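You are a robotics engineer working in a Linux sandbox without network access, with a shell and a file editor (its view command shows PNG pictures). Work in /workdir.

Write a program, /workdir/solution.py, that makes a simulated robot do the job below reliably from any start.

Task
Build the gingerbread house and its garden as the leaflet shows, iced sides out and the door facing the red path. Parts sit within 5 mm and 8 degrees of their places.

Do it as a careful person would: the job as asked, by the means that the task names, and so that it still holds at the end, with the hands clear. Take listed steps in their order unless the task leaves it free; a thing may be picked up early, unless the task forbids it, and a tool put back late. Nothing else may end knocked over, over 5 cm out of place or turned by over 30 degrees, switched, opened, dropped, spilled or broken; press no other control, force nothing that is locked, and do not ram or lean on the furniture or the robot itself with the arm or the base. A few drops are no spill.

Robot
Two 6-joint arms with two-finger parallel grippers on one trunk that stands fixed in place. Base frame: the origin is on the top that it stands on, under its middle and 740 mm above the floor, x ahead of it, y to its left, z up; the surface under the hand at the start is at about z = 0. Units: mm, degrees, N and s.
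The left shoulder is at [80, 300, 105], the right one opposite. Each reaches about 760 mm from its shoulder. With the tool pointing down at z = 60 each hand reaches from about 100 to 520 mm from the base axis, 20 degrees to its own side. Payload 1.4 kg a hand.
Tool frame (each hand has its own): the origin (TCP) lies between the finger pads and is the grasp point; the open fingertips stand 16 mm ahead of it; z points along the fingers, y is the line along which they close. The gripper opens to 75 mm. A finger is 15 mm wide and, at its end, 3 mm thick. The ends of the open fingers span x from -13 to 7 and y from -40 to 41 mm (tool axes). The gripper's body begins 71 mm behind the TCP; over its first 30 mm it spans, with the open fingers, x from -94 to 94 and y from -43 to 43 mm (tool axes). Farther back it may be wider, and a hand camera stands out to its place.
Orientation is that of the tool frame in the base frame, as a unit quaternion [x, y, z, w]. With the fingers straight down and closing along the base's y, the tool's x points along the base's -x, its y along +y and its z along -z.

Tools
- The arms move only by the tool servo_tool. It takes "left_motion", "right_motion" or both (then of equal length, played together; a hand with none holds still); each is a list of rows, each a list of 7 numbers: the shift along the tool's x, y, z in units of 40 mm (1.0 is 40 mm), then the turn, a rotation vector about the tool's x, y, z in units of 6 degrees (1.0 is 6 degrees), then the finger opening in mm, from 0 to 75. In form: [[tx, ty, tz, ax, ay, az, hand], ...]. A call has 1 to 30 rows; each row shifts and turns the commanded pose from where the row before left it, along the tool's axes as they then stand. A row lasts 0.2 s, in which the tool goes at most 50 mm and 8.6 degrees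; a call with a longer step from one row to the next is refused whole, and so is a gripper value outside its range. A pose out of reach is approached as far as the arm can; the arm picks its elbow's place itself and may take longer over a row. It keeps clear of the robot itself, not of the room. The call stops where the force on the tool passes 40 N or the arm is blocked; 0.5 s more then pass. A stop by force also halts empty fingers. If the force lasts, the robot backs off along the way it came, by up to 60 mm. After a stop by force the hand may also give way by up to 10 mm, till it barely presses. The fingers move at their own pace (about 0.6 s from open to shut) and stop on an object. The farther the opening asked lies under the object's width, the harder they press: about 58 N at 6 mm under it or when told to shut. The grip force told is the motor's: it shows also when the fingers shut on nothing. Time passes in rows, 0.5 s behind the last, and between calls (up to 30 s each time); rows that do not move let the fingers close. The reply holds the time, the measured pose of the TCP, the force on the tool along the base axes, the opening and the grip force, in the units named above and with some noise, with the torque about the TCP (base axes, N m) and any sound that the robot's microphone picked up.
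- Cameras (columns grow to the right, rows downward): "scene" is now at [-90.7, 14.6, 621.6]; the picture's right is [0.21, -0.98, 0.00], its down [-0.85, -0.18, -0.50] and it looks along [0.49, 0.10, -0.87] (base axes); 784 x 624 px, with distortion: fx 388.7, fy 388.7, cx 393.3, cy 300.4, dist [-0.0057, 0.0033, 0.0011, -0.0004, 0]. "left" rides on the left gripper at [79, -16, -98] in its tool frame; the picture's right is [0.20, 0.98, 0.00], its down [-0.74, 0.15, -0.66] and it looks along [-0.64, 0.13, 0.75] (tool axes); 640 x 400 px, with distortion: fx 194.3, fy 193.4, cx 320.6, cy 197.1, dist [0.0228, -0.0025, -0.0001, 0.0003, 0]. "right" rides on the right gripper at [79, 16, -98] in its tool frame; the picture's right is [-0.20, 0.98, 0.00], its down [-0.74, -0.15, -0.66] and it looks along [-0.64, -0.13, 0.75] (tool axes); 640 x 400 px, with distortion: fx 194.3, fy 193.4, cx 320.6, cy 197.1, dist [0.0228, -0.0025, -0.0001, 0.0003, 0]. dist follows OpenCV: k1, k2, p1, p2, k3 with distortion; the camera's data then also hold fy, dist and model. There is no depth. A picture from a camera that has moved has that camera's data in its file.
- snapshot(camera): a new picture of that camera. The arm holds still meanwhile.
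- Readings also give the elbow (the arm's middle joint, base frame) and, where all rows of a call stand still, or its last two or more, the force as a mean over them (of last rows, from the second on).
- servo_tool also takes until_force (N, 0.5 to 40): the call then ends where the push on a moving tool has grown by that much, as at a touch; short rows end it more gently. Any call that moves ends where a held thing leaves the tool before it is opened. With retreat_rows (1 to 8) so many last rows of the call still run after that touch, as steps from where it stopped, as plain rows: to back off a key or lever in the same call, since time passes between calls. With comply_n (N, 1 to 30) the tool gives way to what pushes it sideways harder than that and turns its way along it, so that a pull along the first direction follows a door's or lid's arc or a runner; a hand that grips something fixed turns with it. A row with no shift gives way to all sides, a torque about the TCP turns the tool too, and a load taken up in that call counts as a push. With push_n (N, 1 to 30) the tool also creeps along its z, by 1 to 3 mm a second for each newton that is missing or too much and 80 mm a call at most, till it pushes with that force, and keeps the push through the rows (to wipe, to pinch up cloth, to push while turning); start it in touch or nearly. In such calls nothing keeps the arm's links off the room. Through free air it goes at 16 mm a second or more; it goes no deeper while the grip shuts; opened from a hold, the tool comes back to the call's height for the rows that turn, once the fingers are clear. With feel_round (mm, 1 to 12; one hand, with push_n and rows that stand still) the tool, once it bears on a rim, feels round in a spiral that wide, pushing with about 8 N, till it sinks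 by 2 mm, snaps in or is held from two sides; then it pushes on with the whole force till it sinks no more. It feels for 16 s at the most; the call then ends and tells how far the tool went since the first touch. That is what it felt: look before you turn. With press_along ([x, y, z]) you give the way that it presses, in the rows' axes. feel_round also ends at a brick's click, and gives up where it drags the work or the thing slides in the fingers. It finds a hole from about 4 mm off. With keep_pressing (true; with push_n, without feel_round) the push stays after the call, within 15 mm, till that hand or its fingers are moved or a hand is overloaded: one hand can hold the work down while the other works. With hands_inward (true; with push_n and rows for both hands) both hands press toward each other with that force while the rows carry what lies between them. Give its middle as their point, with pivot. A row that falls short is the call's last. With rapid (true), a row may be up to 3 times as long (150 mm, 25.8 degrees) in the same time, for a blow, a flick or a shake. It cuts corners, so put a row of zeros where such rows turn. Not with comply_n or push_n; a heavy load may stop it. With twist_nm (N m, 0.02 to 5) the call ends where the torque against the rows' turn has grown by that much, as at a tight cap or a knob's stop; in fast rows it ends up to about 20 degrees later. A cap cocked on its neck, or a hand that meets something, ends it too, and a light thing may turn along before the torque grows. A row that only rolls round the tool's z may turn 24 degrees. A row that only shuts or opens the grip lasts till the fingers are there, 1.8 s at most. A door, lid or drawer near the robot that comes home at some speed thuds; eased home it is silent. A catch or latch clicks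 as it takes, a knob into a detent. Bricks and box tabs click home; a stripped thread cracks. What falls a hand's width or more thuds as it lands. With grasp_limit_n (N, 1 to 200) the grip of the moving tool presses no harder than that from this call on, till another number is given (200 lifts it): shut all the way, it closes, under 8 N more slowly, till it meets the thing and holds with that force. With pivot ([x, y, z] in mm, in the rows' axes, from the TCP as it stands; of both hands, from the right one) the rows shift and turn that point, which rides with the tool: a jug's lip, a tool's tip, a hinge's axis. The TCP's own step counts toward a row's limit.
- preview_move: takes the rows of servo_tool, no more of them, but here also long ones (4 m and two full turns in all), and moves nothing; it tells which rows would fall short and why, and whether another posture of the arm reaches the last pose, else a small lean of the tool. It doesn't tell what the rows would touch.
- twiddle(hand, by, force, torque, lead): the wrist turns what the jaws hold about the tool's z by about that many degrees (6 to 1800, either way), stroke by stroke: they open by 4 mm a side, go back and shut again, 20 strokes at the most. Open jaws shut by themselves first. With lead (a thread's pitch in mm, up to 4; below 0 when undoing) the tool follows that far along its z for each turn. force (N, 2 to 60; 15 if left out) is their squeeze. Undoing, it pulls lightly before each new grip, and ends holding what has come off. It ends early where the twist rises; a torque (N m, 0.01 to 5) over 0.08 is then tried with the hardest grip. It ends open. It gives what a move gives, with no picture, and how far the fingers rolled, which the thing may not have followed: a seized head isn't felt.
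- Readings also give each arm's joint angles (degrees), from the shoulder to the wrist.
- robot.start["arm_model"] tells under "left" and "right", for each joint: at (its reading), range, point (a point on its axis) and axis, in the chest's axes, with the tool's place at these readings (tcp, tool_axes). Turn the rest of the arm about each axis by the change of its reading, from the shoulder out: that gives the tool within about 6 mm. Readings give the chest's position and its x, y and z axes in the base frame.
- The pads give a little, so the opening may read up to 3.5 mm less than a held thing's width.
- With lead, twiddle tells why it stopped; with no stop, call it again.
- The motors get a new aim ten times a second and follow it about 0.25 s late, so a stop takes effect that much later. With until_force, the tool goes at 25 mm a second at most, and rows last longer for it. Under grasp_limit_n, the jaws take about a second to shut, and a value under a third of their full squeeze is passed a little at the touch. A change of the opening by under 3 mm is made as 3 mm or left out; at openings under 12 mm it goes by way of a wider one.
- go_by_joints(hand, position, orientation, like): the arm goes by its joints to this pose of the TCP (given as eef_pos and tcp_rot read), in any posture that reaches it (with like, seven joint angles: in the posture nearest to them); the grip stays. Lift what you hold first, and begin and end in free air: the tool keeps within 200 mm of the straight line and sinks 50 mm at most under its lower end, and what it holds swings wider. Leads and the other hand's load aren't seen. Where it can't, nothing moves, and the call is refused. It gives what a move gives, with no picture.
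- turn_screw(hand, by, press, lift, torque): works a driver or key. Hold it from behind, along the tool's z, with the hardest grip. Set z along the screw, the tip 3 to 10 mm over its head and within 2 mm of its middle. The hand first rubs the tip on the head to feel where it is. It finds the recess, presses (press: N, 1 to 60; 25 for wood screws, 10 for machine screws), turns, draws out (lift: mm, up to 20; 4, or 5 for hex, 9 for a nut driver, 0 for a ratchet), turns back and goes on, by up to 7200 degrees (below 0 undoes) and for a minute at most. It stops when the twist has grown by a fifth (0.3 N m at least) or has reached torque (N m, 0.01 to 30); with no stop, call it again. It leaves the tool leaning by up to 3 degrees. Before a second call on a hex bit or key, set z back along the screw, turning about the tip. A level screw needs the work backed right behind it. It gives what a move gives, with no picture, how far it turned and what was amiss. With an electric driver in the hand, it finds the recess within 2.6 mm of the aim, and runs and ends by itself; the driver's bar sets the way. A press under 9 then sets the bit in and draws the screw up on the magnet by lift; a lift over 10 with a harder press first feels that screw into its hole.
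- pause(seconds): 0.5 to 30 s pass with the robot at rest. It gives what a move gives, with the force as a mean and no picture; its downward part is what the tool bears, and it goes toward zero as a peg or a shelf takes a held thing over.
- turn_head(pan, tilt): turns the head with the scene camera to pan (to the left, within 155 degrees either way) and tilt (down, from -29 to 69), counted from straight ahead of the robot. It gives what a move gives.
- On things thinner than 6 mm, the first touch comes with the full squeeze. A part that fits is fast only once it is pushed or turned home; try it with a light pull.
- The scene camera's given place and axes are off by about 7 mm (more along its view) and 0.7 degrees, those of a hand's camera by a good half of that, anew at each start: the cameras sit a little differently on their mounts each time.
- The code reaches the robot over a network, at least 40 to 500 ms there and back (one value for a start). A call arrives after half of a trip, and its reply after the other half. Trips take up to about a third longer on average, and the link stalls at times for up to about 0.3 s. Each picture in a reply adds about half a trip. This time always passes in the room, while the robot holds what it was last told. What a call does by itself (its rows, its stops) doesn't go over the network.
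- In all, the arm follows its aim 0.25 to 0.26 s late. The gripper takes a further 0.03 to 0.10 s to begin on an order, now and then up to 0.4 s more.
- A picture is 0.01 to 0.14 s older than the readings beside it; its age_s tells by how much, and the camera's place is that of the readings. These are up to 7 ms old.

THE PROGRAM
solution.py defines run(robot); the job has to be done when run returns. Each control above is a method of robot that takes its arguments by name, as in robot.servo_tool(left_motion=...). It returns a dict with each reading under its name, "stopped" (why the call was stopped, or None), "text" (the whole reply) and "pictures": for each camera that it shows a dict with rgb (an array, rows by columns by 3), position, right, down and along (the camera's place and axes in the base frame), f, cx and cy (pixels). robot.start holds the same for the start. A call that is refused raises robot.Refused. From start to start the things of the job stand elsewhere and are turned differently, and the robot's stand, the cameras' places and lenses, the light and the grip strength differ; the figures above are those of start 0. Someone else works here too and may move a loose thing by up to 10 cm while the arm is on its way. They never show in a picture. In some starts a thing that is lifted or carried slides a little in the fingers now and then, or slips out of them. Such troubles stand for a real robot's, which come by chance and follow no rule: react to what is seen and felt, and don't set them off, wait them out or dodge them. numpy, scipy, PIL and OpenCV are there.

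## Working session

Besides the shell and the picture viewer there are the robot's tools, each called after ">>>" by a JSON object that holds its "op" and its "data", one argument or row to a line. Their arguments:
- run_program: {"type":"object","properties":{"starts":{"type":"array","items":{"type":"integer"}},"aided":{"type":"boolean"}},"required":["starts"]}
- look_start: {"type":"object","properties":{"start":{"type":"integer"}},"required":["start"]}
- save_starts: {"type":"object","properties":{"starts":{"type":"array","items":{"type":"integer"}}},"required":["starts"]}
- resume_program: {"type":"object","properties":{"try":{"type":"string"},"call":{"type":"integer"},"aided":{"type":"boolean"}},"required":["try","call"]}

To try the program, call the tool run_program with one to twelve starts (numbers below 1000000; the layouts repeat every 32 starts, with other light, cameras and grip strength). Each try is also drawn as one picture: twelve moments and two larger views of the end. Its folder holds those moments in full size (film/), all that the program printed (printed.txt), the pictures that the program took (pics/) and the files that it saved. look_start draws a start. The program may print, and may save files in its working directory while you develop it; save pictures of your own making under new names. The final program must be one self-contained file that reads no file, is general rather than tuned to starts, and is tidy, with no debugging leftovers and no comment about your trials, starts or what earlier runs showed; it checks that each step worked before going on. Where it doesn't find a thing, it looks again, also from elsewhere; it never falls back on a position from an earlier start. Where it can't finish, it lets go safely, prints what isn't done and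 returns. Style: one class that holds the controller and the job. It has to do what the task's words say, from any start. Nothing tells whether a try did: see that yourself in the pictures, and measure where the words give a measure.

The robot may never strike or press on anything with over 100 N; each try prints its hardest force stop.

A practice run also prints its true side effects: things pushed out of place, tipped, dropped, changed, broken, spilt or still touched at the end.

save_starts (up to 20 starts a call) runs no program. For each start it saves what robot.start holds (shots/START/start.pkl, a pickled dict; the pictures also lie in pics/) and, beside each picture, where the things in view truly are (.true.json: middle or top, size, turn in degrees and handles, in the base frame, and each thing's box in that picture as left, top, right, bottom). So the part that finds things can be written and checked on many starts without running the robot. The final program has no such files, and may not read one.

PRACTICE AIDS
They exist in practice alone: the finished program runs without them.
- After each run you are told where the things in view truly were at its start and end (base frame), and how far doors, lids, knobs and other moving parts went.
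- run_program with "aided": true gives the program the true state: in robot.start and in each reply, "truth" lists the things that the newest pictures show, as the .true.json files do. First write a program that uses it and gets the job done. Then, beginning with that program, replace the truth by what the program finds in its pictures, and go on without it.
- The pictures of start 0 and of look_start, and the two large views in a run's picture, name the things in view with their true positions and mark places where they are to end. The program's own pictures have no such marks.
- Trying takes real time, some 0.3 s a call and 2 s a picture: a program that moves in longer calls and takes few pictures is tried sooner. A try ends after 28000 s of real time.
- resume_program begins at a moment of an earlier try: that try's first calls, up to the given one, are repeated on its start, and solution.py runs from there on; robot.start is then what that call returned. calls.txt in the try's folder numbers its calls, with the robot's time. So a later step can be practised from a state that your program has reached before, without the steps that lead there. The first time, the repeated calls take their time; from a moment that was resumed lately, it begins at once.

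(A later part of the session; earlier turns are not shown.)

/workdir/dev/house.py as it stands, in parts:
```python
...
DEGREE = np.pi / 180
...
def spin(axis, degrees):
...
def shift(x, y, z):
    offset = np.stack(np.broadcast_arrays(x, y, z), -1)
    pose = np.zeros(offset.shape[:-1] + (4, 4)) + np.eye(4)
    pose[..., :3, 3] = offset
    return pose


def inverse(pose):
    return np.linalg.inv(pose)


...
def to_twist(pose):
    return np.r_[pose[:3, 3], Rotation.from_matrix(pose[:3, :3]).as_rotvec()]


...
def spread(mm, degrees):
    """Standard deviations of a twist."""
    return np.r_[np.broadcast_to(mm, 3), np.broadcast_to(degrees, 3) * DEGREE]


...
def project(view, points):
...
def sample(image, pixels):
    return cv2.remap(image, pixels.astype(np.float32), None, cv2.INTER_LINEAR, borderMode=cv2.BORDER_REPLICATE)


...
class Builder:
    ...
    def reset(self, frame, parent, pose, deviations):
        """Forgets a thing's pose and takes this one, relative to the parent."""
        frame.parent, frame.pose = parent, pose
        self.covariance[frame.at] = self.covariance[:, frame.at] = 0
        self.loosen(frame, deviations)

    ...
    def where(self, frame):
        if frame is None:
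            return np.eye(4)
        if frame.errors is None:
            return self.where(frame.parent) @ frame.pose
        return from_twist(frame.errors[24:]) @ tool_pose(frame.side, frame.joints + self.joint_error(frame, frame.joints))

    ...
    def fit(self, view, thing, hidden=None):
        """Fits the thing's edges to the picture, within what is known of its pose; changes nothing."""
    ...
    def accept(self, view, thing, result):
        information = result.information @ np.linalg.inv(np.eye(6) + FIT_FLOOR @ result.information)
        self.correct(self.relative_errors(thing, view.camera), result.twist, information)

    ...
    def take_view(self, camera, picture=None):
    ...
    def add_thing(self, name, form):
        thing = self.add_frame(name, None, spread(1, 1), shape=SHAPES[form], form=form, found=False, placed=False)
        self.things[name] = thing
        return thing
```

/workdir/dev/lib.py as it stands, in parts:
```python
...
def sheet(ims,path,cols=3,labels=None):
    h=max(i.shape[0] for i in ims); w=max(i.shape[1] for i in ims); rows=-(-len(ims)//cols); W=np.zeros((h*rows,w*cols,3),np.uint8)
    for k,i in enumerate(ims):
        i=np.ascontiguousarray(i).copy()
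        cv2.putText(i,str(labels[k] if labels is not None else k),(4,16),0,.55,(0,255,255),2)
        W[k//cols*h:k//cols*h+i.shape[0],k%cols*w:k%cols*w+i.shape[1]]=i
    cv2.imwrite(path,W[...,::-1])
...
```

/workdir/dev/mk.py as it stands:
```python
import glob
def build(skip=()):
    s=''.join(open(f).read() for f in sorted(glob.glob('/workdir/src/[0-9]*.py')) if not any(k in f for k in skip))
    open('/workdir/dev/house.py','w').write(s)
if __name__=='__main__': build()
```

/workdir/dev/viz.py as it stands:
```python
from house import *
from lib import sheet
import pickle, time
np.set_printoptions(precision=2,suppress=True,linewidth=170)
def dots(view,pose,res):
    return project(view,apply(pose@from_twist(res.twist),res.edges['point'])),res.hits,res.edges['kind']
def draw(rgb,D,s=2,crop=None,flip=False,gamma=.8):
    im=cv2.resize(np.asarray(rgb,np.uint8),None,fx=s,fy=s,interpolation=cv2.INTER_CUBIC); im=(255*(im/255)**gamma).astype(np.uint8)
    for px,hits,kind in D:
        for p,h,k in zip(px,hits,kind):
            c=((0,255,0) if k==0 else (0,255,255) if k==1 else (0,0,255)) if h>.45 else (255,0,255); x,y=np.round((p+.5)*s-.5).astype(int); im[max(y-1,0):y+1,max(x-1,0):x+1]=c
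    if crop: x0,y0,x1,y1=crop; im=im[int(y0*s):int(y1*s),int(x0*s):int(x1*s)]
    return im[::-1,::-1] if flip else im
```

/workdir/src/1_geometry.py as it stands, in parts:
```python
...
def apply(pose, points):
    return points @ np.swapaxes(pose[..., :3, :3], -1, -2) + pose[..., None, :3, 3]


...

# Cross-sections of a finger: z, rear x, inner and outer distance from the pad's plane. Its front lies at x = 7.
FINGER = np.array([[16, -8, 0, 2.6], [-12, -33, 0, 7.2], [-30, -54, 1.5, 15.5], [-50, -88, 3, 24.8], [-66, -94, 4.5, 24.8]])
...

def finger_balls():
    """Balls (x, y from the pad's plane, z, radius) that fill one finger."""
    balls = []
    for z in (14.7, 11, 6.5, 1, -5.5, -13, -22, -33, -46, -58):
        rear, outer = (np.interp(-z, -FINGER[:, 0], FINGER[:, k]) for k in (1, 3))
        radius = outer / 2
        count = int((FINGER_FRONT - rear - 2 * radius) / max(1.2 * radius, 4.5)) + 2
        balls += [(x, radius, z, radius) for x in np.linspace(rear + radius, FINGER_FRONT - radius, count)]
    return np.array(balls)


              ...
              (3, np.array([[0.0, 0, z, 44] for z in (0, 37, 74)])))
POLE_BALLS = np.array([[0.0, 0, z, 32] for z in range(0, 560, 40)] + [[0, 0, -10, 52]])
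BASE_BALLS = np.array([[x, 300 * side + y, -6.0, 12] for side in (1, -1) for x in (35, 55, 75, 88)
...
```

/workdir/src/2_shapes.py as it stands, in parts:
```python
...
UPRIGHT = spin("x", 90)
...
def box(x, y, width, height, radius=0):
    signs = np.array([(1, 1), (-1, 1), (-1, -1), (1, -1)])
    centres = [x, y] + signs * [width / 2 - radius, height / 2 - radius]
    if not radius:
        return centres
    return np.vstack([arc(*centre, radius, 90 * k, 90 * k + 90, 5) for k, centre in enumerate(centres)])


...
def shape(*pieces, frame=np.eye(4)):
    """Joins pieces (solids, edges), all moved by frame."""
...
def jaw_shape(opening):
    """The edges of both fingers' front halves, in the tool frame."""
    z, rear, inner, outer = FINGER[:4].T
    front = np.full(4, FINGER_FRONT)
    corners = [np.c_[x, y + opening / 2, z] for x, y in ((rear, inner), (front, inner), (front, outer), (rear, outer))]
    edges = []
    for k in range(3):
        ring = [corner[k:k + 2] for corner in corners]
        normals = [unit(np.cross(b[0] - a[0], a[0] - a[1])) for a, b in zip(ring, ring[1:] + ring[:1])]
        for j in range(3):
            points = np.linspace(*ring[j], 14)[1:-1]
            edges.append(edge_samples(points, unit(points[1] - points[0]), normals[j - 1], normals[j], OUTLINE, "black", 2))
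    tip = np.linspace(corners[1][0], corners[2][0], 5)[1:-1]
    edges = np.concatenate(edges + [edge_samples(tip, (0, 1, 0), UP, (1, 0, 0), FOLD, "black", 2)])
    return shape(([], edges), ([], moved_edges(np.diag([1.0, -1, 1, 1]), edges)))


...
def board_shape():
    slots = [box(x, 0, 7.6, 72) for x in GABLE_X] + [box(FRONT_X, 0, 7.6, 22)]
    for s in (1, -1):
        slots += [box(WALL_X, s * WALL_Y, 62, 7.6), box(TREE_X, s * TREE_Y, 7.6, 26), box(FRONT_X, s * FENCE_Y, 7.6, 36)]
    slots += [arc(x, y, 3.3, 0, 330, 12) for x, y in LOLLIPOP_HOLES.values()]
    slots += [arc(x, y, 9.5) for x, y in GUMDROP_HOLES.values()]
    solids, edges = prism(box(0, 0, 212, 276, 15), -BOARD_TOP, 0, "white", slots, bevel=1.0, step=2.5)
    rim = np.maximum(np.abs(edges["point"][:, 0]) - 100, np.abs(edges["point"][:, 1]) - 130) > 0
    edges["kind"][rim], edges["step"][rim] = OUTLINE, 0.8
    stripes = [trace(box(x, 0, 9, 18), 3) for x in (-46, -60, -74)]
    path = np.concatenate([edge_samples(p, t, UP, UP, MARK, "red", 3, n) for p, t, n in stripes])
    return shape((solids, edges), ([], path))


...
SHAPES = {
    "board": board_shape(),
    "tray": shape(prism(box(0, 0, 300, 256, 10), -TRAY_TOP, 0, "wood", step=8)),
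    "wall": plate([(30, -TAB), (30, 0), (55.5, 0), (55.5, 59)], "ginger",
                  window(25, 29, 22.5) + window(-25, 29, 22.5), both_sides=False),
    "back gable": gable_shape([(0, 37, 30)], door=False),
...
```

```bash
cd /workdir; cat solution.py; cat dev/lib.py | head -120; ls shots/2 shots/2/pics; cat shots/2/pics/*scene*.true.json | head -c 3000; ls runs runs/012_start2
```

```text
import sys; sys.path.insert(0,'/workdir/dev')
from cal2 import *
import time
np.set_printoptions(precision=2,suppress=True,linewidth=170)
def run(robot):
    b=B2(robot); rng=np.random.default_rng(1); t0=time.time()
    b.line('left',tool([370,300,165],0,20)); b.line('left',tool([330,330,210],10,35))
    b.line('right',tool([170,-540,190],-58,25)); b.J('right',tool([300,-330,200],0,30))
    # how near may the hands come
    for tl,gap in ((45,40),(65,30)):
        b.J('left',tool([330,60,200],-90,tl),6); b.J('right',tool([330,-80,200],90,tl),6)
        A=b.cmd['right']; Ts=[up(A,[0,5.*k,0]) for k in range(1,31)]
        r=robot.preview_move(right_motion=b.rows('right',Ts,6)); print(tl,r['text'][:600])
        b.Ln('right',tool([330,60-gap,200],90,tl),step=8); print(b.last['left_eef_pos'],b.last['right_eef_pos']); b.snap('scene','near'); b.snap('right','near')
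        b.Ln('right',tool([330,-80,200],90,tl))
    b.J('right',tool([250,-400,220],0,30)); b.J('left',tool([330,200,210],-10,35))
    h='left'
    for name,(x,y,z),(px,py),F in (('wall',(419,76,60),(315,-55),12),('gable',(426,266,105),(262,-240),25)):
        G=tool([x-2,y-1,z],-2,25); b.J(h,up(G,80),30); b.Ln(h,up(G,35)); b.settle(h); b.snap(h,(name,'pre')); b.Ln(h,G,step=10); b.settle(h); b.snap(h,(name,'at'))
        b.grip(h,0,grasp_limit_n=F); b.snap(h,(name,'shut')); b.Ln(h,up(G,25),step=5); b.snap(h,(name,'lift')); b.Ln(h,up(G,70)); print(name,b.last[h+'_gripper_width'],b.last[h+'_grip_force'])
        if name=='gable': b.J(h,tool([330,260,200],-20,30)); b.J(h,tool([280,50,220],-40,35))
        P=pose(rot('z',-50),[px,py+60*(name=='gable'),21])@pose(rot('x',-12))@pose(None,[0,0,z-5])@tool([0,0,0],0,35)@pose(rot('y',0))
        P=pose(rot('z',-50),[px,py+60*(name=='gable'),21])@pose(rot('x',-15))@pose(None,[0,0,z-5])@tool([0,0,0],0,25)
        b.J(h,up(P,22)); b.snap(h,(name,'over')); b.snap('scene',(name,'over')); b.Ln(h,P,step=10); b.grip(h,60); b.Ln(h,up(P,[-30,30,70])); b.snap('scene',name)
        b.J(h,tool([300,150,200],-20,30))
    b.J(h,tool([300,330,210],0,35)); h='right'
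    for c in ((290,-70,140),(300,-150,150),(260,-120,170),(330,-100,170)):
        for k in range(2):
            s,T=lookat(h,np.array(c)+rng.normal(size=3)*10,[c[0]+15,c[1]+15,20],rng,1000,60)
            b.J(h,T,75); b.snap(h,'flat')
    b.save(); print(time.time()-t0)
import numpy as np, cv2, json, pickle
from scipy.spatial.transform import Rotation as Rot
def rot(axis,deg):
    a=np.array({'x':(1,0,0),'y':(0,1,0),'z':(0,0,1)}[axis] if isinstance(axis,str) else axis,float)
    return cv2.Rodrigues(a/np.linalg.norm(a)*np.radians(deg))[0]
def pose(R=None,p=(0,0,0)):
    T=np.eye(4)
    if R is not None: T[:3,:3]=R
    T[:3,3]=p; return T
def inv(T): return pose(T[:3,:3].T,-T[:3,:3].T@T[:3,3])
def rv(R): return np.degrees(Rot.from_matrix(R).as_rotvec())
DOWN=np.diag([-1.,1,-1])
L1,L2,BEND,L4,L5,OFF=264.,252.3,13.77,74.,166.3,44.06
SIDE={'left':1,'right':-1}
# canonical joints: pan(+z), q2,q3,q4, yaw (about link x = tool x), roll (about tool z)
def fk(h,q):
    p=np.array([60.,300*SIDE[h],105]); R=rot('z',q[0]); p=p+R@[20,0,0]
    p=p+R@rot('y',q[1])@[0,0,L1]; p=p+R@rot('y',q[1]+q[2]-BEND)@[0,0,L2]
    R=R@rot('y',q[1]+q[2]+q[3]); p=p+R@[0,0,L4]
    R=R@rot('x',q[4])@rot('z',q[5]); return pose(R,p+R@[OFF,0,L5])
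def canon(h,a):
    s=SIDE[h]; return np.array([-s*a[0],a[1],a[3],a[4],-s*(a[5]-90),-s*a[6]])
def ik(h,T):
    R=T[:3,:3]; w=T[:3,3]-R@[OFF,0,L5]-[60.,300*SIDE[h],105]
    pan=np.degrees(np.arctan2(w[1],w[0])); M=rot('z',-pan)@R
    z=M[:,2]; pitch=np.degrees(np.arctan2(z[0],z[2]))%360; yaw=-np.degrees(np.arcsin(np.clip(z[1],-1,1)))
    N=rot('x',-yaw)@rot('y',-pitch)@M; roll=np.degrees(np.arctan2(N[1,0],N[0,0]))
    r=np.hypot(w[0],w[1])-20-L4*np.sin(np.radians(pitch)); u=w[2]-L4*np.cos(np.radians(pitch))
    d=np.hypot(r,u); c=(d*d-L1*L1-L2*L2)/(2*L1*L2)
    if abs(c)>1: return None
    e=np.arccos(c); q2=np.degrees(np.arctan2(r,u)-np.arctan2(L2*np.sin(e),L1+L2*np.cos(e))); q3=np.degrees(e)+BEND
    return np.array([pan,q2,q3,pitch-q2-q3,yaw,roll])
LO=np.array([-148,-88,2,-88,-88,-118.]);HI=np.array([148,118,175,88,88,118.])
def margin(q): return -99 if q is None else min((q-LO).min(),(HI-q).min())
def tool(p,az=0,tilt=0,roll=0,side=0): return pose(rot('z',az)@rot('y',-tilt)@DOWN@rot('x',side)@rot('z',roll),p)
def meas(r,h): return pose(Rot.from_quat(r[h+'_tcp_rot']).as_matrix(),r[h+'_eef_pos'])
class Bot:
    def __init__(s,robot):
        s.r=robot; s.last=robot.start; s.cmd={h:meas(s.last,h) for h in SIDE}; s.open={h:75 for h in SIDE}; s.n=0; s.log=[]
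    def rows(s,h,Ts,op):
        out=[];A=s.cmd[h]
        for B in Ts:
            D=inv(A)@B; out.append(list(map(float,np.r_[D[:3,3]/40,rv(D[:3,:3])/6,op]))); A=B
        return out
    def play(s,h,Ts,op=None,**kw):
        if op is not None: s.open[h]=op
        for i in range(0,len(Ts),30):
            s.last=s.r.servo_tool(**{h+'_motion':s.rows(h,Ts[i:i+30],s.open[h])},**kw); s.cmd[h]=Ts[i:i+30][-1]
            if s.last['stopped'] or 'out of reach' in s.last['text']:
                print('STOP',s.last['stopped'],[l for l in s.last['text'].split('\n') if 'reach' in l]); s.cmd[h]=meas(s.last,h); break
        return s.last
    def line(s,h,T,op=None,step=30,astep=6,**kw):
        A=s.cmd[h]; v=rv(A[:3,:3].T@T[:3,:3]); n=max(1,int(np.ceil(max(np.linalg.norm(T[:3,3]-A[:3,3])/step,np.linalg.norm(v)/astep))))
        Ts=[pose(A[:3,:3]@Rot.from_rotvec(np.radians(v*k/n)).as_matrix(),A[:3,3]+(T[:3,3]-A[:3,3])*k/n) for k in range(1,n+1)]
        return s.play(h,Ts,op,**kw)
    def joint(s,h,T,op=None):
        a=ik(h,s.cmd[h]); b=ik(h,T)
        if margin(b)<1: print('unreachable',b); return None
        for n in range(1,200):
            Ts=[fk(h,a+(b-a)*k/n) for k in range(n+1)]
            if all(np.linalg.norm((inv(A)@B)[:3,3])<40 and np.linalg.norm(rv((inv(A)@B)[:3,:3]))<8 for A,B in zip(Ts,Ts[1:])): break
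        return s.play(h,Ts[1:],op)
    def snap(s,c,tag=''):
        r=s.r.snapshot(camera=c); p=r['pictures'][c]
        rec=dict(cam=c,tag=tag,pic=p,read={k:v for k,v in s.last.items() if k not in('pictures','text','truth')},truth=r.get('truth'),cmd=dict(s.cmd))
        s.log.append(rec); return p
    def save(s): pickle.dump(s.log,open('log.pkl','wb'))
def K(p): return np.array([[p['f'],0,p['cx']],[0,p['fy'],p['cy']],[0,0,1.]])
def campose(p):
    R=np.array([p['right'],p['down'],p['along']],float).T; u,_,v=np.linalg.svd(R); return pose(u@v,p['position'])
def ray(p,uv,T=None):
    T=campose(p) if T is None else T
    n=cv2.undistortPoints(np.array(uv,float).reshape(-1,1,2),K(p),np.array(p['dist'],float)).reshape(-1,2)
    return T[:3,3],np.c_[n,np.ones(len(n))]@T[:3,:3].T
def onz(p,uv,z=0,T=None):
    o,d=ray(p,uv,T); return o+d*((z-o[2])/d[:,2:3])
def proj(p,X,T=None):
    T=campose(p) if T is None else T
    Y=(np.array(X,float).reshape(-1,3)-T[:3,3])@T[:3,:3]
    return cv2.projectPoints(Y,np.zeros(3),np.zeros(3),K(p),np.array(p['dist'],float))[0].reshape(-1,2)
def sheet(ims,path,cols=3,labels=None):
    h=max(i.shape[0] for i in ims); w=max(i.shape[1] for i in ims); rows=-(-len(ims)//cols); W=np.zeros((h*rows,w*cols,3),np.uint8)
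    for k,i in enumerate(ims):
        i=np.ascontiguousarray(i).copy()
        cv2.putText(i,str(labels[k] if labels is not None else k),(4,16),0,.55,(0,255,255),2)
        W[k//cols*h:k//cols*h+i.shape[0],k%cols*w:k%cols*w+i.shape[1]]=i
    cv2.imwrite(path,W[...,::-1])
def jac(h,q):
    T=fk(h,q); return np.array([np.r_[(fk(h,q+e*.01)[:3,3]-T[:3,3]),rv(fk(h,q+e*.01)[:3,:3]@T[:3,:3].T)]/.01 for e in np.eye(6)]).T
def readq(r,h):
    q=canon(h,r[h+'_joint angles']); J=jac(h,q)[:3]; e=np.array(r[h+'_eef_pos'])-fk(h,q)[:3,3]
    return q+J.T@np.linalg.solve(J@J.T+np.eye(3)*4,e)
def plot(series,w=600,h=300,title=''):
    im=np.full((h,w,3),255,np.uint8); al=np.vstack([np.c_[x,y] for x,y in series]); lo=al.min(0); hi=al.max(0)+1e-9
    for k,(x,y) in enumerate(series):
        P=np.c_[10+(np.array(x)-lo[0])/(hi[0]-lo[0])*(w-20),h-10-(np.array(y)-lo[1])/(hi[1]-lo[1])*(h-40)].astype(np.int32); c=[(255,0,0),(0,0,255),(0,150,0),(150,0,150),(0,0,0)][k%5]
        cv2.polylines(im,[P],False,c,1,cv2.LINE_AA); [cv2.circle(im,tuple(map(int,p)),2,c,-1) for p in P]
    cv2.putText(im,'%s y %.2f..%.2f'%(title,lo[1],hi[1]),(40,16),0,.5,(0,0,0),1); return im
shots/2:
pics
start.pkl

shots/2/pics:
000_left.json
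000_left.png
000_left.true.json
000_right.json
000_right.png
000_right.true.json
000_scene.json
000_scene.png
000_scene.true.json
{"time_s": 0.0, "things": [{"name": "snow board", "centre": [327.0, -120.0, 9.0], "size": [276.0, 212.0, 18.0], "yaw": -92.0, "tilt": 0, "foot_top_z": [0.0, 18.0], "box": [355, 269, 490, 359]}, {"name": "front gable", "centre": [426.0, 266.0, 68.0], "size": [110.0, 10.0, 126.0], "yaw": -2.0, "tilt": 0, "foot_top_z": [5.0, 131.0], "box": [223, 248, 250, 309]}, {"name": "side wall", "centre": [421.0, 140.0, 40.0], "size": [111.0, 7.0, 70.0], "yaw": -2.0, "tilt": 0, "foot_top_z": [5.0, 75.0], "box": [291, 251, 304, 305]}, {"name": "roof panel", "centre": [161.0, 89.0, 25.0], "size": [94.0, 158.0, 25.0], "yaw": 31.0, "tilt": 9, "foot_top_z": [0.0, 50.0], "box": [273, 349, 370, 439]}, {"name": "lower tree half", "centre": [457.0, -339.0, 39.0], "size": [56.0, 7.0, 70.0], "yaw": 0.0, "tilt": 0, "foot_top_z": [5.0, 74.0], "box": [493, 238, 506, 266]}, {"name": "upper tree half", "centre": [457.0, -467.0, 45.0], "size": [56.0, 7.0, 82.0], "yaw": 0.0, "tilt": 0, "foot_top_z": [4.0, 86.0], "box": [541, 233, 559, 262]}, {"name": "garden fence", "centre": [381.0, -339.0, 27.0], "size": [48.0, 7.0, 46.0], "yaw": 0.0, "tilt": 0, "foot_top_z": [5.0, 50.0], "box": [503, 266, 515, 290]}, {"name": "back gable", "centre": [424.0, 204.0, 68.0], "size": [110.0, 7.0, 126.0], "yaw": -2.0, "tilt": 0, "foot_top_z": [5.0, 131.0], "box": [255, 247, 277, 307]}, {"name": "side wall", "centre": [419.0, 76.0, 40.0], "size": [111.0, 7.0, 70.0], "yaw": -2.0, "tilt": 0, "foot_top_z": [5.0, 75.0], "box": [322, 249, 331, 304]}, {"name": "roof panel", "centre": [234.0, 312.0, 28.0], "size": [94.0, 158.0, 25.0], "yaw": 178.0, "tilt": 11, "foot_top_z": [0.0, 55.0], "box": [168, 339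, 251, 395]}, {"name": "lower tree half", "centre": [457.0, -403.0, 39.0], "size": [56.0, 7.0, 70.0], "yaw": 0.0, "tilt": 0, "foot_top_z": [5.0, 74.0], "box": [517, 235, 532, 264]}, {"name": "upper tree half", "centre": [457.0, -531.0, 45.0], "size": [56.0, 7.0, 82.0], "yaw": 0.0, "tilt": 0, "foot_top_z": [4.0, 86.0], "box": [566, 230, 585, 260]}, {"name": "garden fence", "centre": [381.0, -403.0, 27.0], "size": [48.0, 7.0, 46.0], "yaw": 0.0, "tilt": 0, "foot_top_z": [5.0, 50.0], "box": [528, 263, 542, 286]}, {"name": "gingerbread man", "centre": [381.0, -467.0, 37.0], "size": [40.0, 7.0, 65.0], "yaw": 0.0, "tilt": 0, "foot_top_z": [5.0, 70.0], "box": [555, 260, 570, 281]}, {"name": "candy stick", "centre": [235.0, -435.0, 26.0], "size": [150.0, 12.0, 12.0], "yaw": -90.0, "tilt": 0, "foot_top_z": [20.0, 32.0], "box": [538, 322, 610, 334]}, {"name": "red lollipop", "centre": [490.0, -634.0, 8.0], "size": [25.0, 25.0, 68.0], "yaw": 140.0, "tilt": 81, "foot_top_z": [-13.0, 29.0], "box": [589, 232, 615, 249]}]}runs:
002_start1
003_start0
004_start0
005_start0
006_start2
007_start2
008_start2
009_start2
010_start2
011_start2
012_start2

runs/012_start2:
calls.txt
film
film.png
log.pkl
pics
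printed.txt
solution.py
```

View /workdir/start0/pics/000_scene.png

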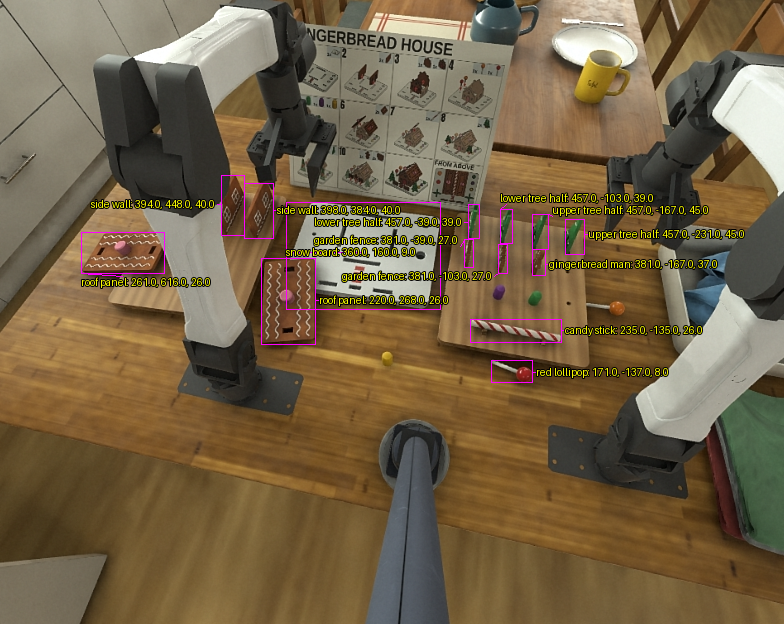

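```bash
cd /workdir; df -h . | tail -1; free -g | head -2; python - <<'E'
import re
p='src/1_geometry.py'; s=open(p).read()
old=s[s.index('# Cross-sections of a finger'):s.index('def finger_balls')]
new='''# Cross-sections of a finger: z, rear x, inner and outer distance from the pad's plane. Its front lies at x = 6.8.
FINGER = np.array([[16, -4.6, 0, 2.5], [4, -15.9, 0, 4.85], [-10.5, -29.9, 1, 7.4], [-30, -47.3, 2.3, 15.4],
                   [-48, -81, 5.6, 23.3], [-66, -94, 5.6, 24.8]])
FINGER_FRONT = 6.8


'''
s=s.replace(old,new); open(p,'w').write(s)
p='src/2_shapes.py'; s=open(p).read()
s=s.replace("FINGER[:4].T","FINGER[:5].T").replace("np.full(4, FINGER_FRONT)","np.full(5, FINGER_FRONT)").replace("    for k in range(3):\n        ring","    for k in range(4):\n        ring").replace("np.linspace(*ring[j], 14)","np.linspace(*ring[j], 11)")
open(p,'w').write(s)
E
python - <<'E'
import json,glob
for s in range(16):
    seen={}
    for c in ('scene','left','right'):
        for t in json.load(open(f'/workdir/shots/{s}/pics/000_{c}.true.json'))['things']:
            if any(k in t['name'] for k in ('roof','lolli','yellow','board','leaf','basket','cloth')): seen[t['name'],tuple(t['centre'])]=t
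    print(s,' | '.join('%s %d,%d,%d y%d t%d'%(t['name'].replace(' lollipop','L').replace(' panel','').replace(' gumdrop','G'),*t['centre'],t['yaw'],t['tilt']) for t in seen.values()))
names={}
for f in glob.glob('/workdir/shots/*/pics/*.true.json'):
    for t in json.load(open(f))['things']: names[t['name']]=(t['size'],t['centre'],t['yaw'],t['tilt'],f[15:17])
for k,v in names.items(): print(k,v)
E
```

```text
/dev/vda        252G  1.8G   80G   3% /
               total        used        free      shared  buff/cache   available
Mem:               3           0           3           0           0           3
0 snow board 360,160,9 y-88 t0 | roof 220,268,26 y-75 t9 | roof 261,616,26 y-175 t10 | redL 171,-137,8 y142 t81
1 snow board 308,167,9 y-93 t0 | roof 236,312,30 y-133 t1 | roof 216,613,26 y-135 t9 | redL 427,-279,16 y-35 t99
2 snow board 327,-120,9 y-92 t0 | roof 161,89,25 y31 t9 | roof 234,312,28 y178 t11 | redL 490,-634,8 y140 t81
3 snow board 345,160,9 y-90 t0 | roof 391,87,31 y176 t0 | roof 224,536,29 y-100 t0 | redL 553,-143,8 y130 t81
4 snow board 353,-136,9 y-90 t0 | roof 243,-95,30 y76 t12 | roof 249,255,29 y-94 t0 | redL 343,-648,8 y87 t81
5 snow board 356,-233,9 y-97 t0 | roof 395,-191,31 y-60 t0 | roof 206,96,29 y-126 t0 | redL 291,-731,8 y36 t81
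6 snow board 317,120,9 y-81 t0 | roof 181,416,29 y100 t0 | roof 257,163,31 y-128 t0 | redL 393,-367,8 y118 t81
7 snow board 341,159,9 y-85 t0 | roof 293,148,31 y127 t0 | roof 229,643,25 y-3 t9 | redL 113,7,8 y-85 t81
8 snow board 337,169,9 y-90 t0 | roof 330,227,31 y-163 t0 | roof 167,522,25 y-163 t10 | redL 327,-276,16 y37 t100
9 snow board 330,153,9 y-88 t0 | roof 226,179,31 y148 t0 | roof 181,482,27 y-77 t10 | redL 182,-147,16 y-136 t99
10 snow board 339,171,9 y-103 t0 | roof 231,152,31 y-153 t0 | roof 206,601,29 y-154 t0 | redL 577,-153,8 y81 t81
11 snow board 332,150,9 y-90 t0 | roof 243,275,31 y120 t0 | roof 206,559,29 y2 t0 | redL 424,-266,18 y29 t106
12 snow board 335,164,9 y-82 t0 | roof 254,126,31 y17 t0 | roof 220,578,29 y45 t0 | redL 543,-119,8 y6 t81
13 snow board 348,-148,9 y-90 t0 | roof 167,9,27 y135 t10 | roof 205,306,24 y-29 t7 | redL 408,-642,8 y38 t81
14 snow board 335,-143,9 y-94 t0 | roof 268,-132,31 y75 t0 | roof 229,180,29 y-37 t0 | redL 534,-502,8 y16 t81
15 snow board 309,-149,9 y-92 t0 | roof 147,92,24 y-63 t7 | roof 252,310,26 y-74 t13 | redL 186,-520,15 y-22 t99
snow board ([276.0, 212.0, 18.0], [308.0, 167.0, 9.0], -93.0, 0, '1/')
front gable ([110.0, 10.0, 126.0], [416.0, 550.0, 68.0], -3.0, 0, '1/')
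side wall ([111.0, 7.0, 70.0], [405.0, 360.0, 40.0], -3.0, 0, '1/')
roof panel ([94.0, 158.0, 25.0], [216.0, 613.0, 26.0], -135.0, 9, '1/')
lower tree half ([56.0, 7.0, 70.0], [457.0, -103.0, 39.0], 0.0, 0, '1/')
upper tree half ([56.0, 7.0, 82.0], [457.0, -231.0, 45.0], 0.0, 0, '1/')
garden fence ([48.0, 7.0, 46.0], [381.0, -103.0, 27.0], 0.0, 0, '1/')
back gable ([110.0, 7.0, 126.0], [412.0, 488.0, 68.0], -3.0, 0, '1/')
gingerbread man ([40.0, 7.0, 65.0], [381.0, -167.0, 37.0], 0.0, 0, '1/')
candy stick ([150.0, 12.0, 12.0], [235.0, -135.0, 26.0], -90.0, 0, '1/')
red lollipop ([25.0, 25.0, 68.0], [427.0, -279.0, 16.0], -35.0, 99, '1/')
```

```bash
cd /workdir; python - <<'E'
p='src/2_shapes.py'; s=open(p).read()
s=s.replace('box(0, 0, 212, 276, 15)','box(0, 0, 211, 275, 15)')
s=s.rstrip('\n')+'''

# What each tray holds, in the tray's frame.
STOCK = {
    "rack": [(form, shift(85, y, 0)) for form, y in (("front gable", 96), ("back gable", 32), ("wall", -32), ("wall", -96))],
    "tray": [("lower tree", shift(112, 96, 0)), ("lower tree", shift(112, 32, 0)), ("upper tree", shift(112, -32, -12)),
             ("upper tree", shift(112, -96, -12)), ("fence", shift(36, 96, 0)), ("fence", shift(36, 32, 0)),
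             ("man", shift(36, -32, 0)), ("purple gumdrop", shift(-40, 32, 14)), ("green gumdrop", shift(-40, -32, 14)),
             ("candy stick", shift(-110, 0, 10) @ UPRIGHT)],
}


def pieces_of(form, pose):
    moved = shape((SHAPES[form].solids, SHAPES[form].edges), frame=pose)
    return moved.solids, moved.edges


SHAPES.update({"full " + name: shape(*(pieces_of(*item) for item in stock + [("tray", np.eye(4))]))
               for name, stock in STOCK.items()})


'''
open(p,'w').write(s)
E
cat > dev/t2.py <<'E'
import mk; mk.build()
from viz import *
import json,sys
def scan(b,view,thing,guesses,dev):
    best=None; al=[]
    for g in guesses:
        b.reset(thing,None,g,dev); r=b.fit(view,thing)
        if r:
            al.append(r.evidence)
            if best is None or r.evidence>best.evidence: best=r; r.guess=g
    b.reset(thing,None,best.guess,dev); best.al=np.sort(al)[::-1]; return best
ims=[]; out={}
for s in range(16):
    st=pickle.load(open(f'../shots/{s}/start.pkl','rb')); b=Builder(Record(start=st)); t0=time.time()
    v=b.take_view(b.scene,st['pictures']['scene']); D=[]
    bd=b.add_thing('board','board')
    r=scan(b,v,bd,[shift(335,y,18)@spin('z',a) for y in range(-300,301,60) for a in(-8,8)],spread((25,25,.3),(.1,.1,6)))
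    D.append(dots(v,inverse(b.where(v.camera))@b.where(bd),r)); b.accept(v,bd,r); bd.found=True
    line='%d board %s q%.2f %s'%(s,b.where(bd)[:2,3].round(),r.quality,r.al[:5].round())
    for name,side in(('tray',-1),('rack',1)):
        t=b.add_thing(name,'full '+name); y0=b.where(bd)[1,3]
        r=scan(b,v,t,[shift(x,y0+side*y,16) for y in range(260,381,30) for x in (315,355)],spread((15,12,.3),(.1,.1,4)))
        D.append(dots(v,inverse(b.where(v.camera))@b.where(t),r)); b.accept(v,t,r); t.found=True
        line+=' | %s %s %.0f q%.2f %s'%(name,b.where(t)[:2,3].round(),to_twist(b.where(t))[5]/DEGREE,r.quality,r.al[:5].round())
    print(line,'%.1fs'%(time.time()-t0)); ims.append(draw(st['pictures']['scene']['rgb'],D,1,(0,150,784,450)))
sheet([ims[i] for i in(0,2,3,5,7,10)],'../pics/a.png',2)
E
cd dev; python t2.py
```

```text
0 board [352. 169.] q0.90 [113. 112. 112. 111. 111.] | tray [ 344. -125.] 1 q0.88 [15. 15. 15. 14. 14.] | rack [303. 486.] 3 q0.60 [26. 26. 26. 22. 21.] 1.9s
1 board [309. 171.] q0.87 [108. 108. 107. 107. 106.] | tray [ 355. -127.] 0 q0.89 [  7.   6.   4. -10. -14.] | rack [324. 468.] -3 q0.63 [27. 24. 20. 20.  7.] 1.4s
2 board [ 326. -111.] q0.93 [72. 71. 71. 70. 69.] | tray [ 337. -432.] -1 q0.81 [128. 127. 127. 126. 124.] | rack [332. 179.] -2 q0.70 [44. 44. 38. 38. 37.] 1.7s
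3 board [342. 159.] q0.81 [93. 92. 92. 92. 91.] | tray [ 350. -134.] -0 q0.82 [10.  8.  8.  8.  8.] | rack [325. 459.] 2 q0.62 [34. 34. 34. 32. 30.] 1.6s
4 board [ 349. -135.] q0.69 [56. 55. 54. 54. 54.] | tray [ 343. -443.] -0 q0.72 [100.  98.  98.  96.  96.] | rack [313. 182.] -5 q0.78 [21. 21. 20. 19. 17.] 1.6s
5 board [ 353. -235.] q0.81 [115. 114. 113. 112. 111.] | tray [ 346. -551.] 0 q0.80 [96. 95. 95. 94. 93.] | rack [332.  77.] 1 q0.83 [38. 37. 36. 35. 35.] 1.9s
6 board [323. 123.] q0.58 [35. 34. 33. 33. 31.] | tray [ 353. -179.] 1 q0.82 [44. 44. 44. 42. 38.] | rack [321. 436.] 1 q0.65 [43. 42. 42. 40. 37.] 1.9s
7 board [342. 162.] q0.61 [54. 54. 53. 53. 51.] | tray [ 340. -135.] -0 q0.88 [13. 10. 10. 10.  9.] | rack [307. 479.] -7 q0.69 [29. 27. 26. 23. 23.] 1.8s
8 board [331. 169.] q0.78 [91. 91. 91. 91. 89.] | tray [ 338. -123.] 1 q0.86 [12. 12. 11. 11. 11.] | rack [326. 480.] -5 q0.63 [28. 28. 27. 26. 25.] 1.8s
9 board [333. 153.] q0.77 [93. 92. 92. 92. 89.] | tray [ 352. -139.] 1 q0.90 [15. 10. 10.  9.  9.] | rack [345. 465.] 1 q0.65 [32. 30. 29. 28. 28.] 1.6s
10 board [338. 174.] q0.79 [85. 83. 82. 81. 80.] | tray [ 345. -130.] 0 q0.80 [20. 18. 18. 18. 17.] | rack [308. 492.] -1 q0.64 [22. 21. 20. 19. 16.] 1.6s
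11 board [323. 149.] q0.88 [118. 118. 118. 118. 115.] | tray [ 332. -139.] -0 q0.94 [  6. -10. -10.] | rack [334. 451.] -1 q0.51 [13.  8.  7.  7.  0.] 1.5s
12 board [337. 167.] q0.73 [79. 77. 76. 76. 75.] | tray [ 356. -130.] 1 q0.79 [9. 8. 8. 7. 7.] | rack [310. 484.] -5 q0.67 [29. 26. 17. 15. 14.] 1.6s
13 board [ 349. -141.] q0.92 [72. 72. 72. 72. 70.] | tray [ 347. -439.] -0 q0.80 [113. 113. 112. 112. 111.] | rack [319. 157.] 6 q0.75 [29. 28. 28. 28. 25.] 1.7s
14 board [ 333. -136.] q0.65 [58. 58. 58. 57. 56.] | tray [ 349. -431.] 1 q0.81 [127. 126. 126. 125. 125.] | rack [320. 187.] 3 q0.90 [26. 26. 26. 25. 24.] 1.6s
15 board [ 316. -141.] q0.90 [125. 124. 124. 124. 123.] | tray [ 358. -422.] 1 q0.81 [131. 130. 130. 130. 127.] | rack [339. 195.] 5 q0.68 [45. 43. 42. 42. 41.] 1.7s
```

```bash
cd /workdir; python - <<'E'
p='src/1_geometry.py'; s=open(p).read()
s=s.replace("POLE_BALLS = np.array([[0.0, 0, z, 32] for z in range(0, 560, 40)] + [[0, 0, -10, 52]])","POLE_BALLS = np.array([[-0.25 * z, 0, z, 34] for z in range(0, 330, 40)] + [[0, 0, -10, 54]])")
open(p,'w').write(s)
E
cat >> dev/t2.py <<'E'
E
sed -i 's/    print(line,/    out[s]=(b,v); print(line,/' dev/t2.py
cat >> dev/t2.py <<'E'
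P={}
for s,(b,v) in out.items():
    cam=inverse(b.where(v.camera)); bd=b.things['board']
    g=np.stack(np.meshgrid(np.linspace(-100,100,20),np.linspace(-130,130,20),0),-1).reshape(-1,3)
    c=sample(v.image,project(v,apply(cam@b.where(bd),g))[None])[0]; white=np.median(c[c[:,2]>np.percentile(c[:,2],70)],0)
    P[s]=(v.image,white,cam,v.focal,v.centre,v.distortion,{k:b.where(t) for k,t in b.things.items()}); print(s,white)
pickle.dump(P,open('starts.pkl','wb'))
E
cd dev; python t2.py | cut -c1-150
```

```text
0 board [353. 169.] q0.91 [149. 148. 148. 148. 147.] | tray [ 344. -135.] 0 q0.82 [132. 129. 129. 123. 117.] | rack [305. 478.] 3 q0.66 [32. 31. 31. 2
1 board [310. 171.] q0.89 [132. 131. 131. 130. 129.] | tray [ 352. -122.] 1 q0.82 [138. 138. 135. 134. 133.] | rack [321. 474.] -2 q0.61 [21. 21. 17. 
2 board [ 324. -113.] q0.92 [147. 146. 146. 145. 145.] | tray [ 337. -433.] -1 q0.81 [132. 131. 131. 130. 129.] | rack [338. 178.] -3 q0.72 [102. 102.
3 board [342. 159.] q0.78 [101. 100. 100. 100.  97.] | tray [ 346. -128.] 0 q0.82 [139. 138. 137. 136. 134.] | rack [327. 454.] 2 q0.60 [28. 27. 19. 1
4 board [ 350. -137.] q0.74 [87. 87. 85. 84. 84.] | tray [ 337. -437.] -0 q0.74 [101. 100. 100. 100.  98.] | rack [309. 179.] -5 q0.72 [83. 82. 80. 78
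5 board [ 353. -235.] q0.81 [115. 113. 113. 112. 112.] | tray [ 346. -551.] 0 q0.80 [96. 95. 95. 94. 94.] | rack [341.  73.] 1 q0.82 [125. 124. 124. 1
6 board [322. 125.] q0.69 [97. 96. 94. 94. 94.] | tray [ 343. -195.] -1 q0.78 [121. 120. 119. 117. 117.] | rack [324. 411.] -0 q0.66 [42. 42. 41. 41. 
7 board [342. 154.] q0.68 [86. 86. 86. 85. 83.] | tray [ 338. -149.] -1 q0.79 [121. 121. 120. 119. 118.] | rack [313. 465.] -8 q0.67 [33. 32. 32. 29. 
8 board [331. 169.] q0.80 [111. 111. 111. 111. 109.] | tray [ 338. -143.] 0 q0.81 [116. 116. 116. 115. 115.] | rack [318. 476.] -4 q0.74 [36. 36. 34. 
9 board [332. 160.] q0.79 [118. 118. 117. 117. 115.] | tray [ 353. -130.] 1 q0.81 [136. 136. 134. 134. 133.] | rack [343. 477.] 2 q0.62 [27. 25. 25. 2
10 board [338. 181.] q0.81 [116. 116. 115. 114. 113.] | tray [ 346. -124.] 0 q0.80 [126. 123. 119. 118. 117.] | rack [309. 492.] -1 q0.64 [22. 22. 16.
11 board [325. 156.] q0.87 [126. 126. 126. 125. 122.] | tray [ 343. -125.] 1 q0.77 [114. 113. 113. 112. 106.] | rack [331. 469.] 0 q0.50 [5. 3. 2. 2. 
12 board [337. 168.] q0.75 [104. 104. 103. 102. 101.] | tray [ 345. -132.] 0 q0.81 [133. 132. 130. 130. 129.] | rack [317. 473.] -6 q0.55 [18. 18. 16.
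13 board [ 348. -143.] q0.92 [124. 124. 124. 124. 123.] | tray [ 346. -440.] -0 q0.76 [114. 113. 111. 110. 110.] | rack [319. 157.] 6 q0.78 [98. 98. 9
14 board [ 334. -130.] q0.70 [90. 89. 88. 87. 87.] | tray [ 350. -434.] 1 q0.81 [129. 127. 126. 125. 125.] | rack [312. 192.] 3 q0.74 [111. 111. 108. 
15 board [ 315. -144.] q0.90 [168. 168. 168. 168. 166.] | tray [ 354. -432.] 0 q0.81 [131. 129. 129. 129. 128.] | rack [342. 186.] 4 q0.72 [97. 94. 92
0 [200.19 203.75 191.72]
1 [239.78 233.74 220.49]
2 [214.67 214.68 213.49]
3 [237.95 242.46 242.13]
4 [188.03 194.85 196.6 ]
5 [226.11 234.38 235.32]
6 [215.46 222.79 224.64]
7 [171.17 188.61 198.82]
8 [196.51 209.56 215.02]
9 [194.36 201.64 204.15]
10 [196.78 208.48 205.8 ]
11 [180.62 184.48 176.17]
12 [200.78 209.26 206.98]
13 [183.2  195.2  194.11]
14 [195.18 204.32 217.17]
15 [249.11 249.12 237.82]
```

```bash
cd /workdir/dev; cat > t3.py <<'E'
from viz import *
P=pickle.load(open('starts.pkl','rb')); ims=[]
for s,(im,white,cam,f,c,d,W) in P.items():
    v=Record(focal=f,centre=c,distortion=d); y0=W['tray'][1,3]
    X,Y=np.meshgrid(np.arange(680,40,-2.),np.arange(y0+860,y0-300,-2.),indexing='ij')
    px=project(v,apply(cam,np.stack([X,Y,0*X+12],-1).reshape(-1,3))).reshape(X.shape+(2,))
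    o=sample(im,px)/white
    ims.append((np.clip(o,0,1)**.8*255).astype(np.uint8))
sheet(ims[:9],'../pics/a.png',3); sheet(ims[9:],'../pics/b.png',3,range(9,16))
E
python t3.py
```

```text
(no output)
```

View /workdir/pics/a.png

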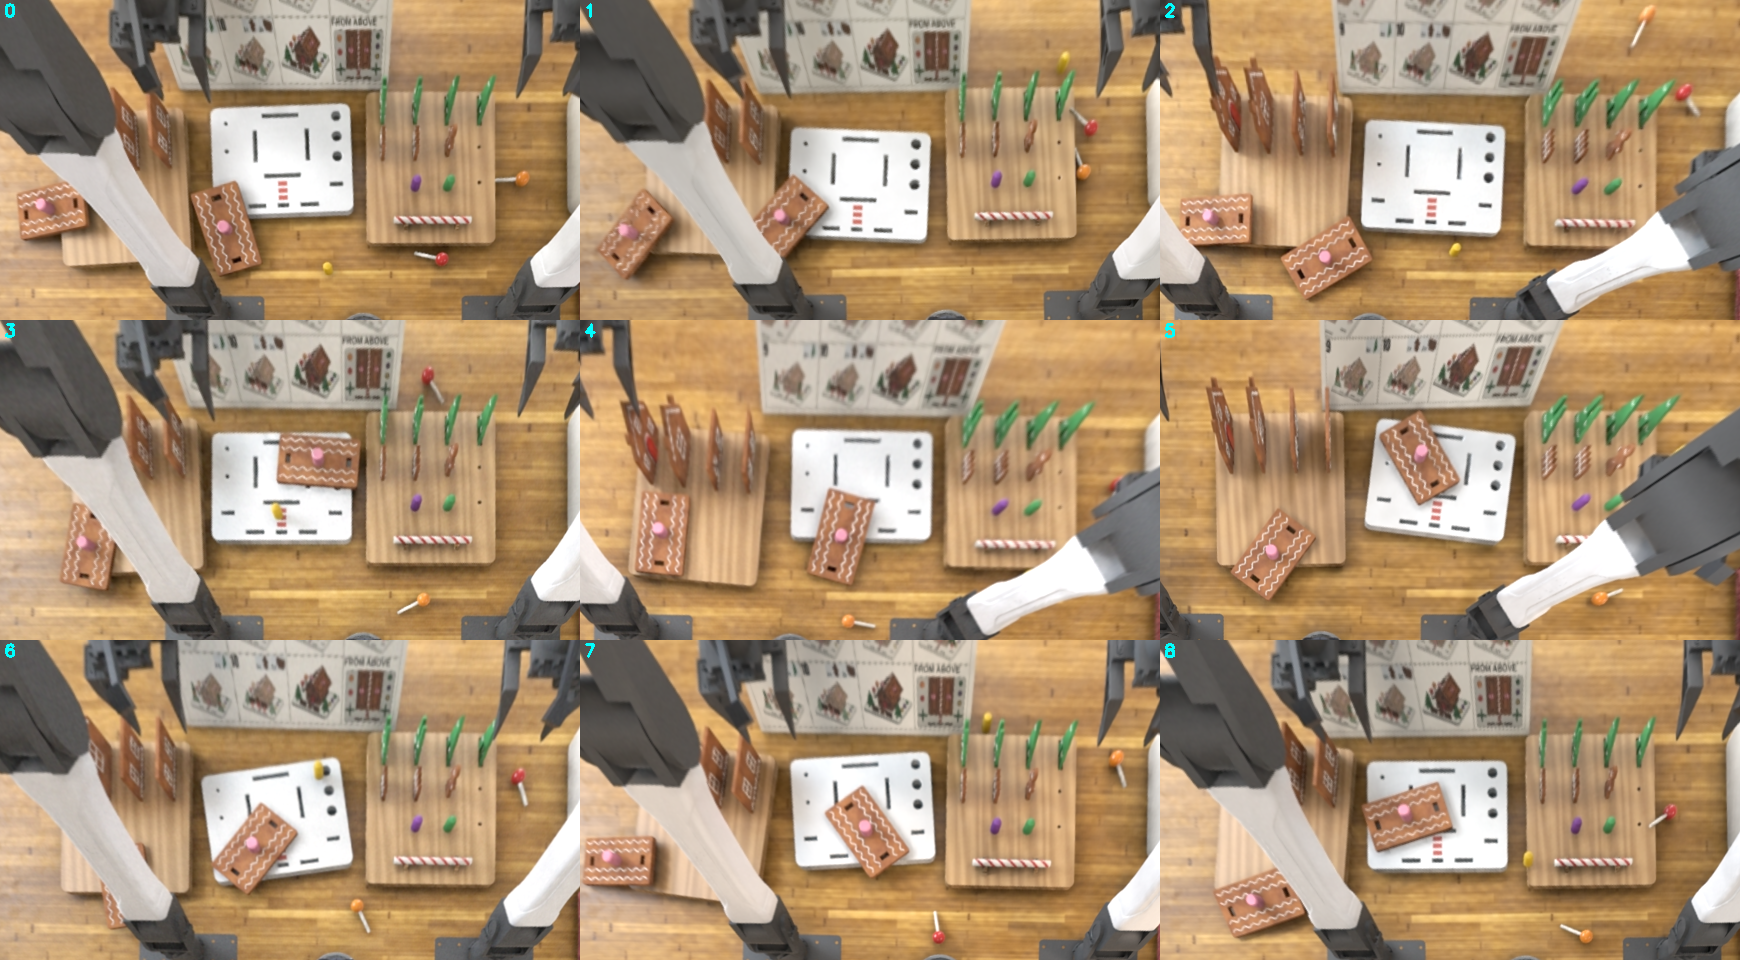

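```bash
cd /workdir/dev; cat > t4.py <<'E'
from viz import *
P=pickle.load(open('starts.pkl','rb')); O={}
for s,(im,white,cam,f,c,d,W) in P.items():
    v=Record(focal=f,centre=c,distortion=d); y0=W['tray'][1,3]
    X,Y=np.meshgrid(np.arange(680,40,-2.),np.arange(y0+860,y0-300,-2.),indexing='ij')
    px=project(v,apply(cam,np.stack([X,Y,0*X+12],-1).reshape(-1,3))).reshape(X.shape+(2,))
    O[s]=sample(im,px)/white
def feat(c):
    l=np.log(c+.05); return np.stack([l[...,0]-l[...,1],l[...,1]-l[...,2],l.max(-1)],-1)
S=dict(yellow=[(327,268),(1063,61),(1455,249),(277,511),(318,769),(987,721),(1528,859)],orange=[(522,178),(1083,171),(1647,13),(423,599),(848,621),(1600,597),(357,905),(1116,758),(1586,936)],
 red=[(441,258),(1090,127),(1683,91),(428,374),(518,775),(938,936),(1671,811)],pink=[(223,226),(41,204),(779,215),(626,230),(1325,257),(1210,215),(317,454),(841,535),(252,844),(865,826),(1403,811)],
 green=[(449,183),(1029,178),(1612,186),(449,502),(449,825),(1029,826),(1650,105)],purple=[(416,183),(996,178),(1579,186),(416,502),(417,825),(996,826)],ginger=[(228,243),(790,203),(1340,249),(300,456),(262,828),(874,840),(158,135),(740,120)])
for k,L in S.items():
    F=np.array([np.median(feat(O[y//320*3+x//580][y%320-2:y%320+3,x%580-2:x%580+3]).reshape(-1,3),0) for x,y in L]); print(k,'\n',F.T)
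for s in range(9):
    F=feat(np.vstack([O[s][255:295,240:400].reshape(-1,3),O[s][5:60,420:500].reshape(-1,3)])); print(s,np.percentile(F,[1,50,99],axis=0).T.ravel(),np.median(feat(O[s][195:208,380:480]).reshape(-1,3),0))
E
python t4.py
```

```text
yellow 
 [[ 0.23  0.24  0.21  0.23  0.22  0.24  0.25]
 [ 1.2   1.34  1.11  1.14  1.1   1.19  1.31]
 [-0.12 -0.37 -0.02 -0.21 -0.24 -0.42 -0.21]]
orange 
 [[ 0.58  0.56  0.41  0.53  0.56  0.55  0.53  0.59  0.57]
 [ 0.91  0.88  0.52  0.84  0.77  0.8   0.84  0.85  0.84]
 [-0.17 -0.09  0.09  0.04  0.01  0.07 -0.05 -0.01 -0.04]]
red 
 [[ 1.2   1.05  0.96  1.04  1.07  1.17  1.09]
 [ 0.05  0.07  0.01  0.08  0.02  0.01  0.03]
 [-0.22 -0.3  -0.09 -0.43 -0.22 -0.12 -0.28]]
pink 
 [[ 0.47  0.43  0.42  0.43  0.43  0.38  0.43  0.46  0.39  0.45  0.42]
 [-0.14 -0.13 -0.12 -0.12 -0.13 -0.14 -0.13 -0.15 -0.15 -0.13 -0.14]
 [-0.03  0.15  0.03 -0.04  0.1   0.07 -0.    0.07  0.09  0.13  0.13]]
green 
 [[-0.6  -0.6  -0.6  -0.62 -0.62 -0.61 -0.66]
 [ 0.57  0.58  0.51  0.55  0.58  0.57  0.52]
 [-0.76 -0.68 -0.61 -0.6  -0.77 -0.67 -0.55]]
purple 
 [[ 0.57  0.56  0.54  0.55  0.56  0.59]
 [-0.65 -0.65 -0.68 -0.63 -0.66 -0.66]
 [-0.87 -0.63 -0.57 -0.78 -0.76 -0.8 ]]
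ginger 
 [[ 0.46  0.43  0.43  0.42  0.42  0.47  0.28  0.35]
 [ 0.34  0.38  0.37  0.34  0.33  0.4   0.21  0.35]
 [-0.59 -0.4  -0.26 -0.42 -0.3  -0.32 -0.66 -0.44]]
0 [ 0.23  0.3   0.43  0.34  0.54  0.81 -0.87 -0.31 -0.01] [ 0.25  0.34 -0.3 ]
1 [ 0.22  0.29  0.35  0.37  0.55  0.67 -0.52 -0.29 -0.02] [ 0.23  0.35 -0.25]
2 [-0.01  0.3   0.42 -0.02  0.54  0.66 -1.27 -0.29  0.1 ] [ 0.25  0.36 -0.27]
3 [ 0.21  0.27  0.62  0.18  0.52  0.64 -0.59 -0.26  0.02] [ 0.22  0.33 -0.26]
4 [ 0.01  0.3   0.43 -0.01  0.51  0.63 -1.21 -0.24  0.03] [ 0.25  0.34 -0.22]
5 [ 0.    0.3   0.35 -0.01  0.53  0.64 -1.41 -0.23  0.11] [ 0.24  0.35 -0.2 ]
6 [ 0.19  0.27  0.41  0.29  0.51  0.63 -0.59 -0.26  0.02] [ 0.22  0.32 -0.22]
7 [ 0.22  0.3   0.37  0.24  0.54  0.66 -0.59 -0.21  0.07] [ 0.26  0.36 -0.24]
8 [ 0.22  0.29  0.34  0.38  0.52  0.62 -0.67 -0.25  0.02] [ 0.25  0.33 -0.31]
```

```bash
cd /workdir/dev; cat > t5.py <<'E'
from viz import *
P=pickle.load(open('starts.pkl','rb')); ims=[]
def boxl(x0,x1,y0,y1,z):
    c=np.array([(x0,y0,z),(x1,y0,z),(x1,y1,z),(x0,y1,z),(x0,y0,z)],float); return np.vstack([np.linspace(a,b,40) for a,b in zip(c,c[1:])])
for s in (0,6,13,5):
    im,white,cam,f,c,d,W=P[s]; v=Record(focal=f,centre=c,distortion=d); T=W['tray']@shift(0,0,-16)
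    L=apply(shift(172,295,0)@spin('y',-60),boxl(0,300,-212,212,0))
    pts=[boxl(-95,175,-620,-268,90),boxl(-95,175,-620,-268,0),L,boxl(-400,400,-700,875,0)]
    D=[(project(v,apply(cam@T,p)),np.ones(len(p)),np.full(len(p),k%3)) for k,p in enumerate(pts)]
    ims.append(draw(im,D,1))
sheet(ims,'../pics/a.png',2)
E
python t5.py
```

```text
(no output)
```

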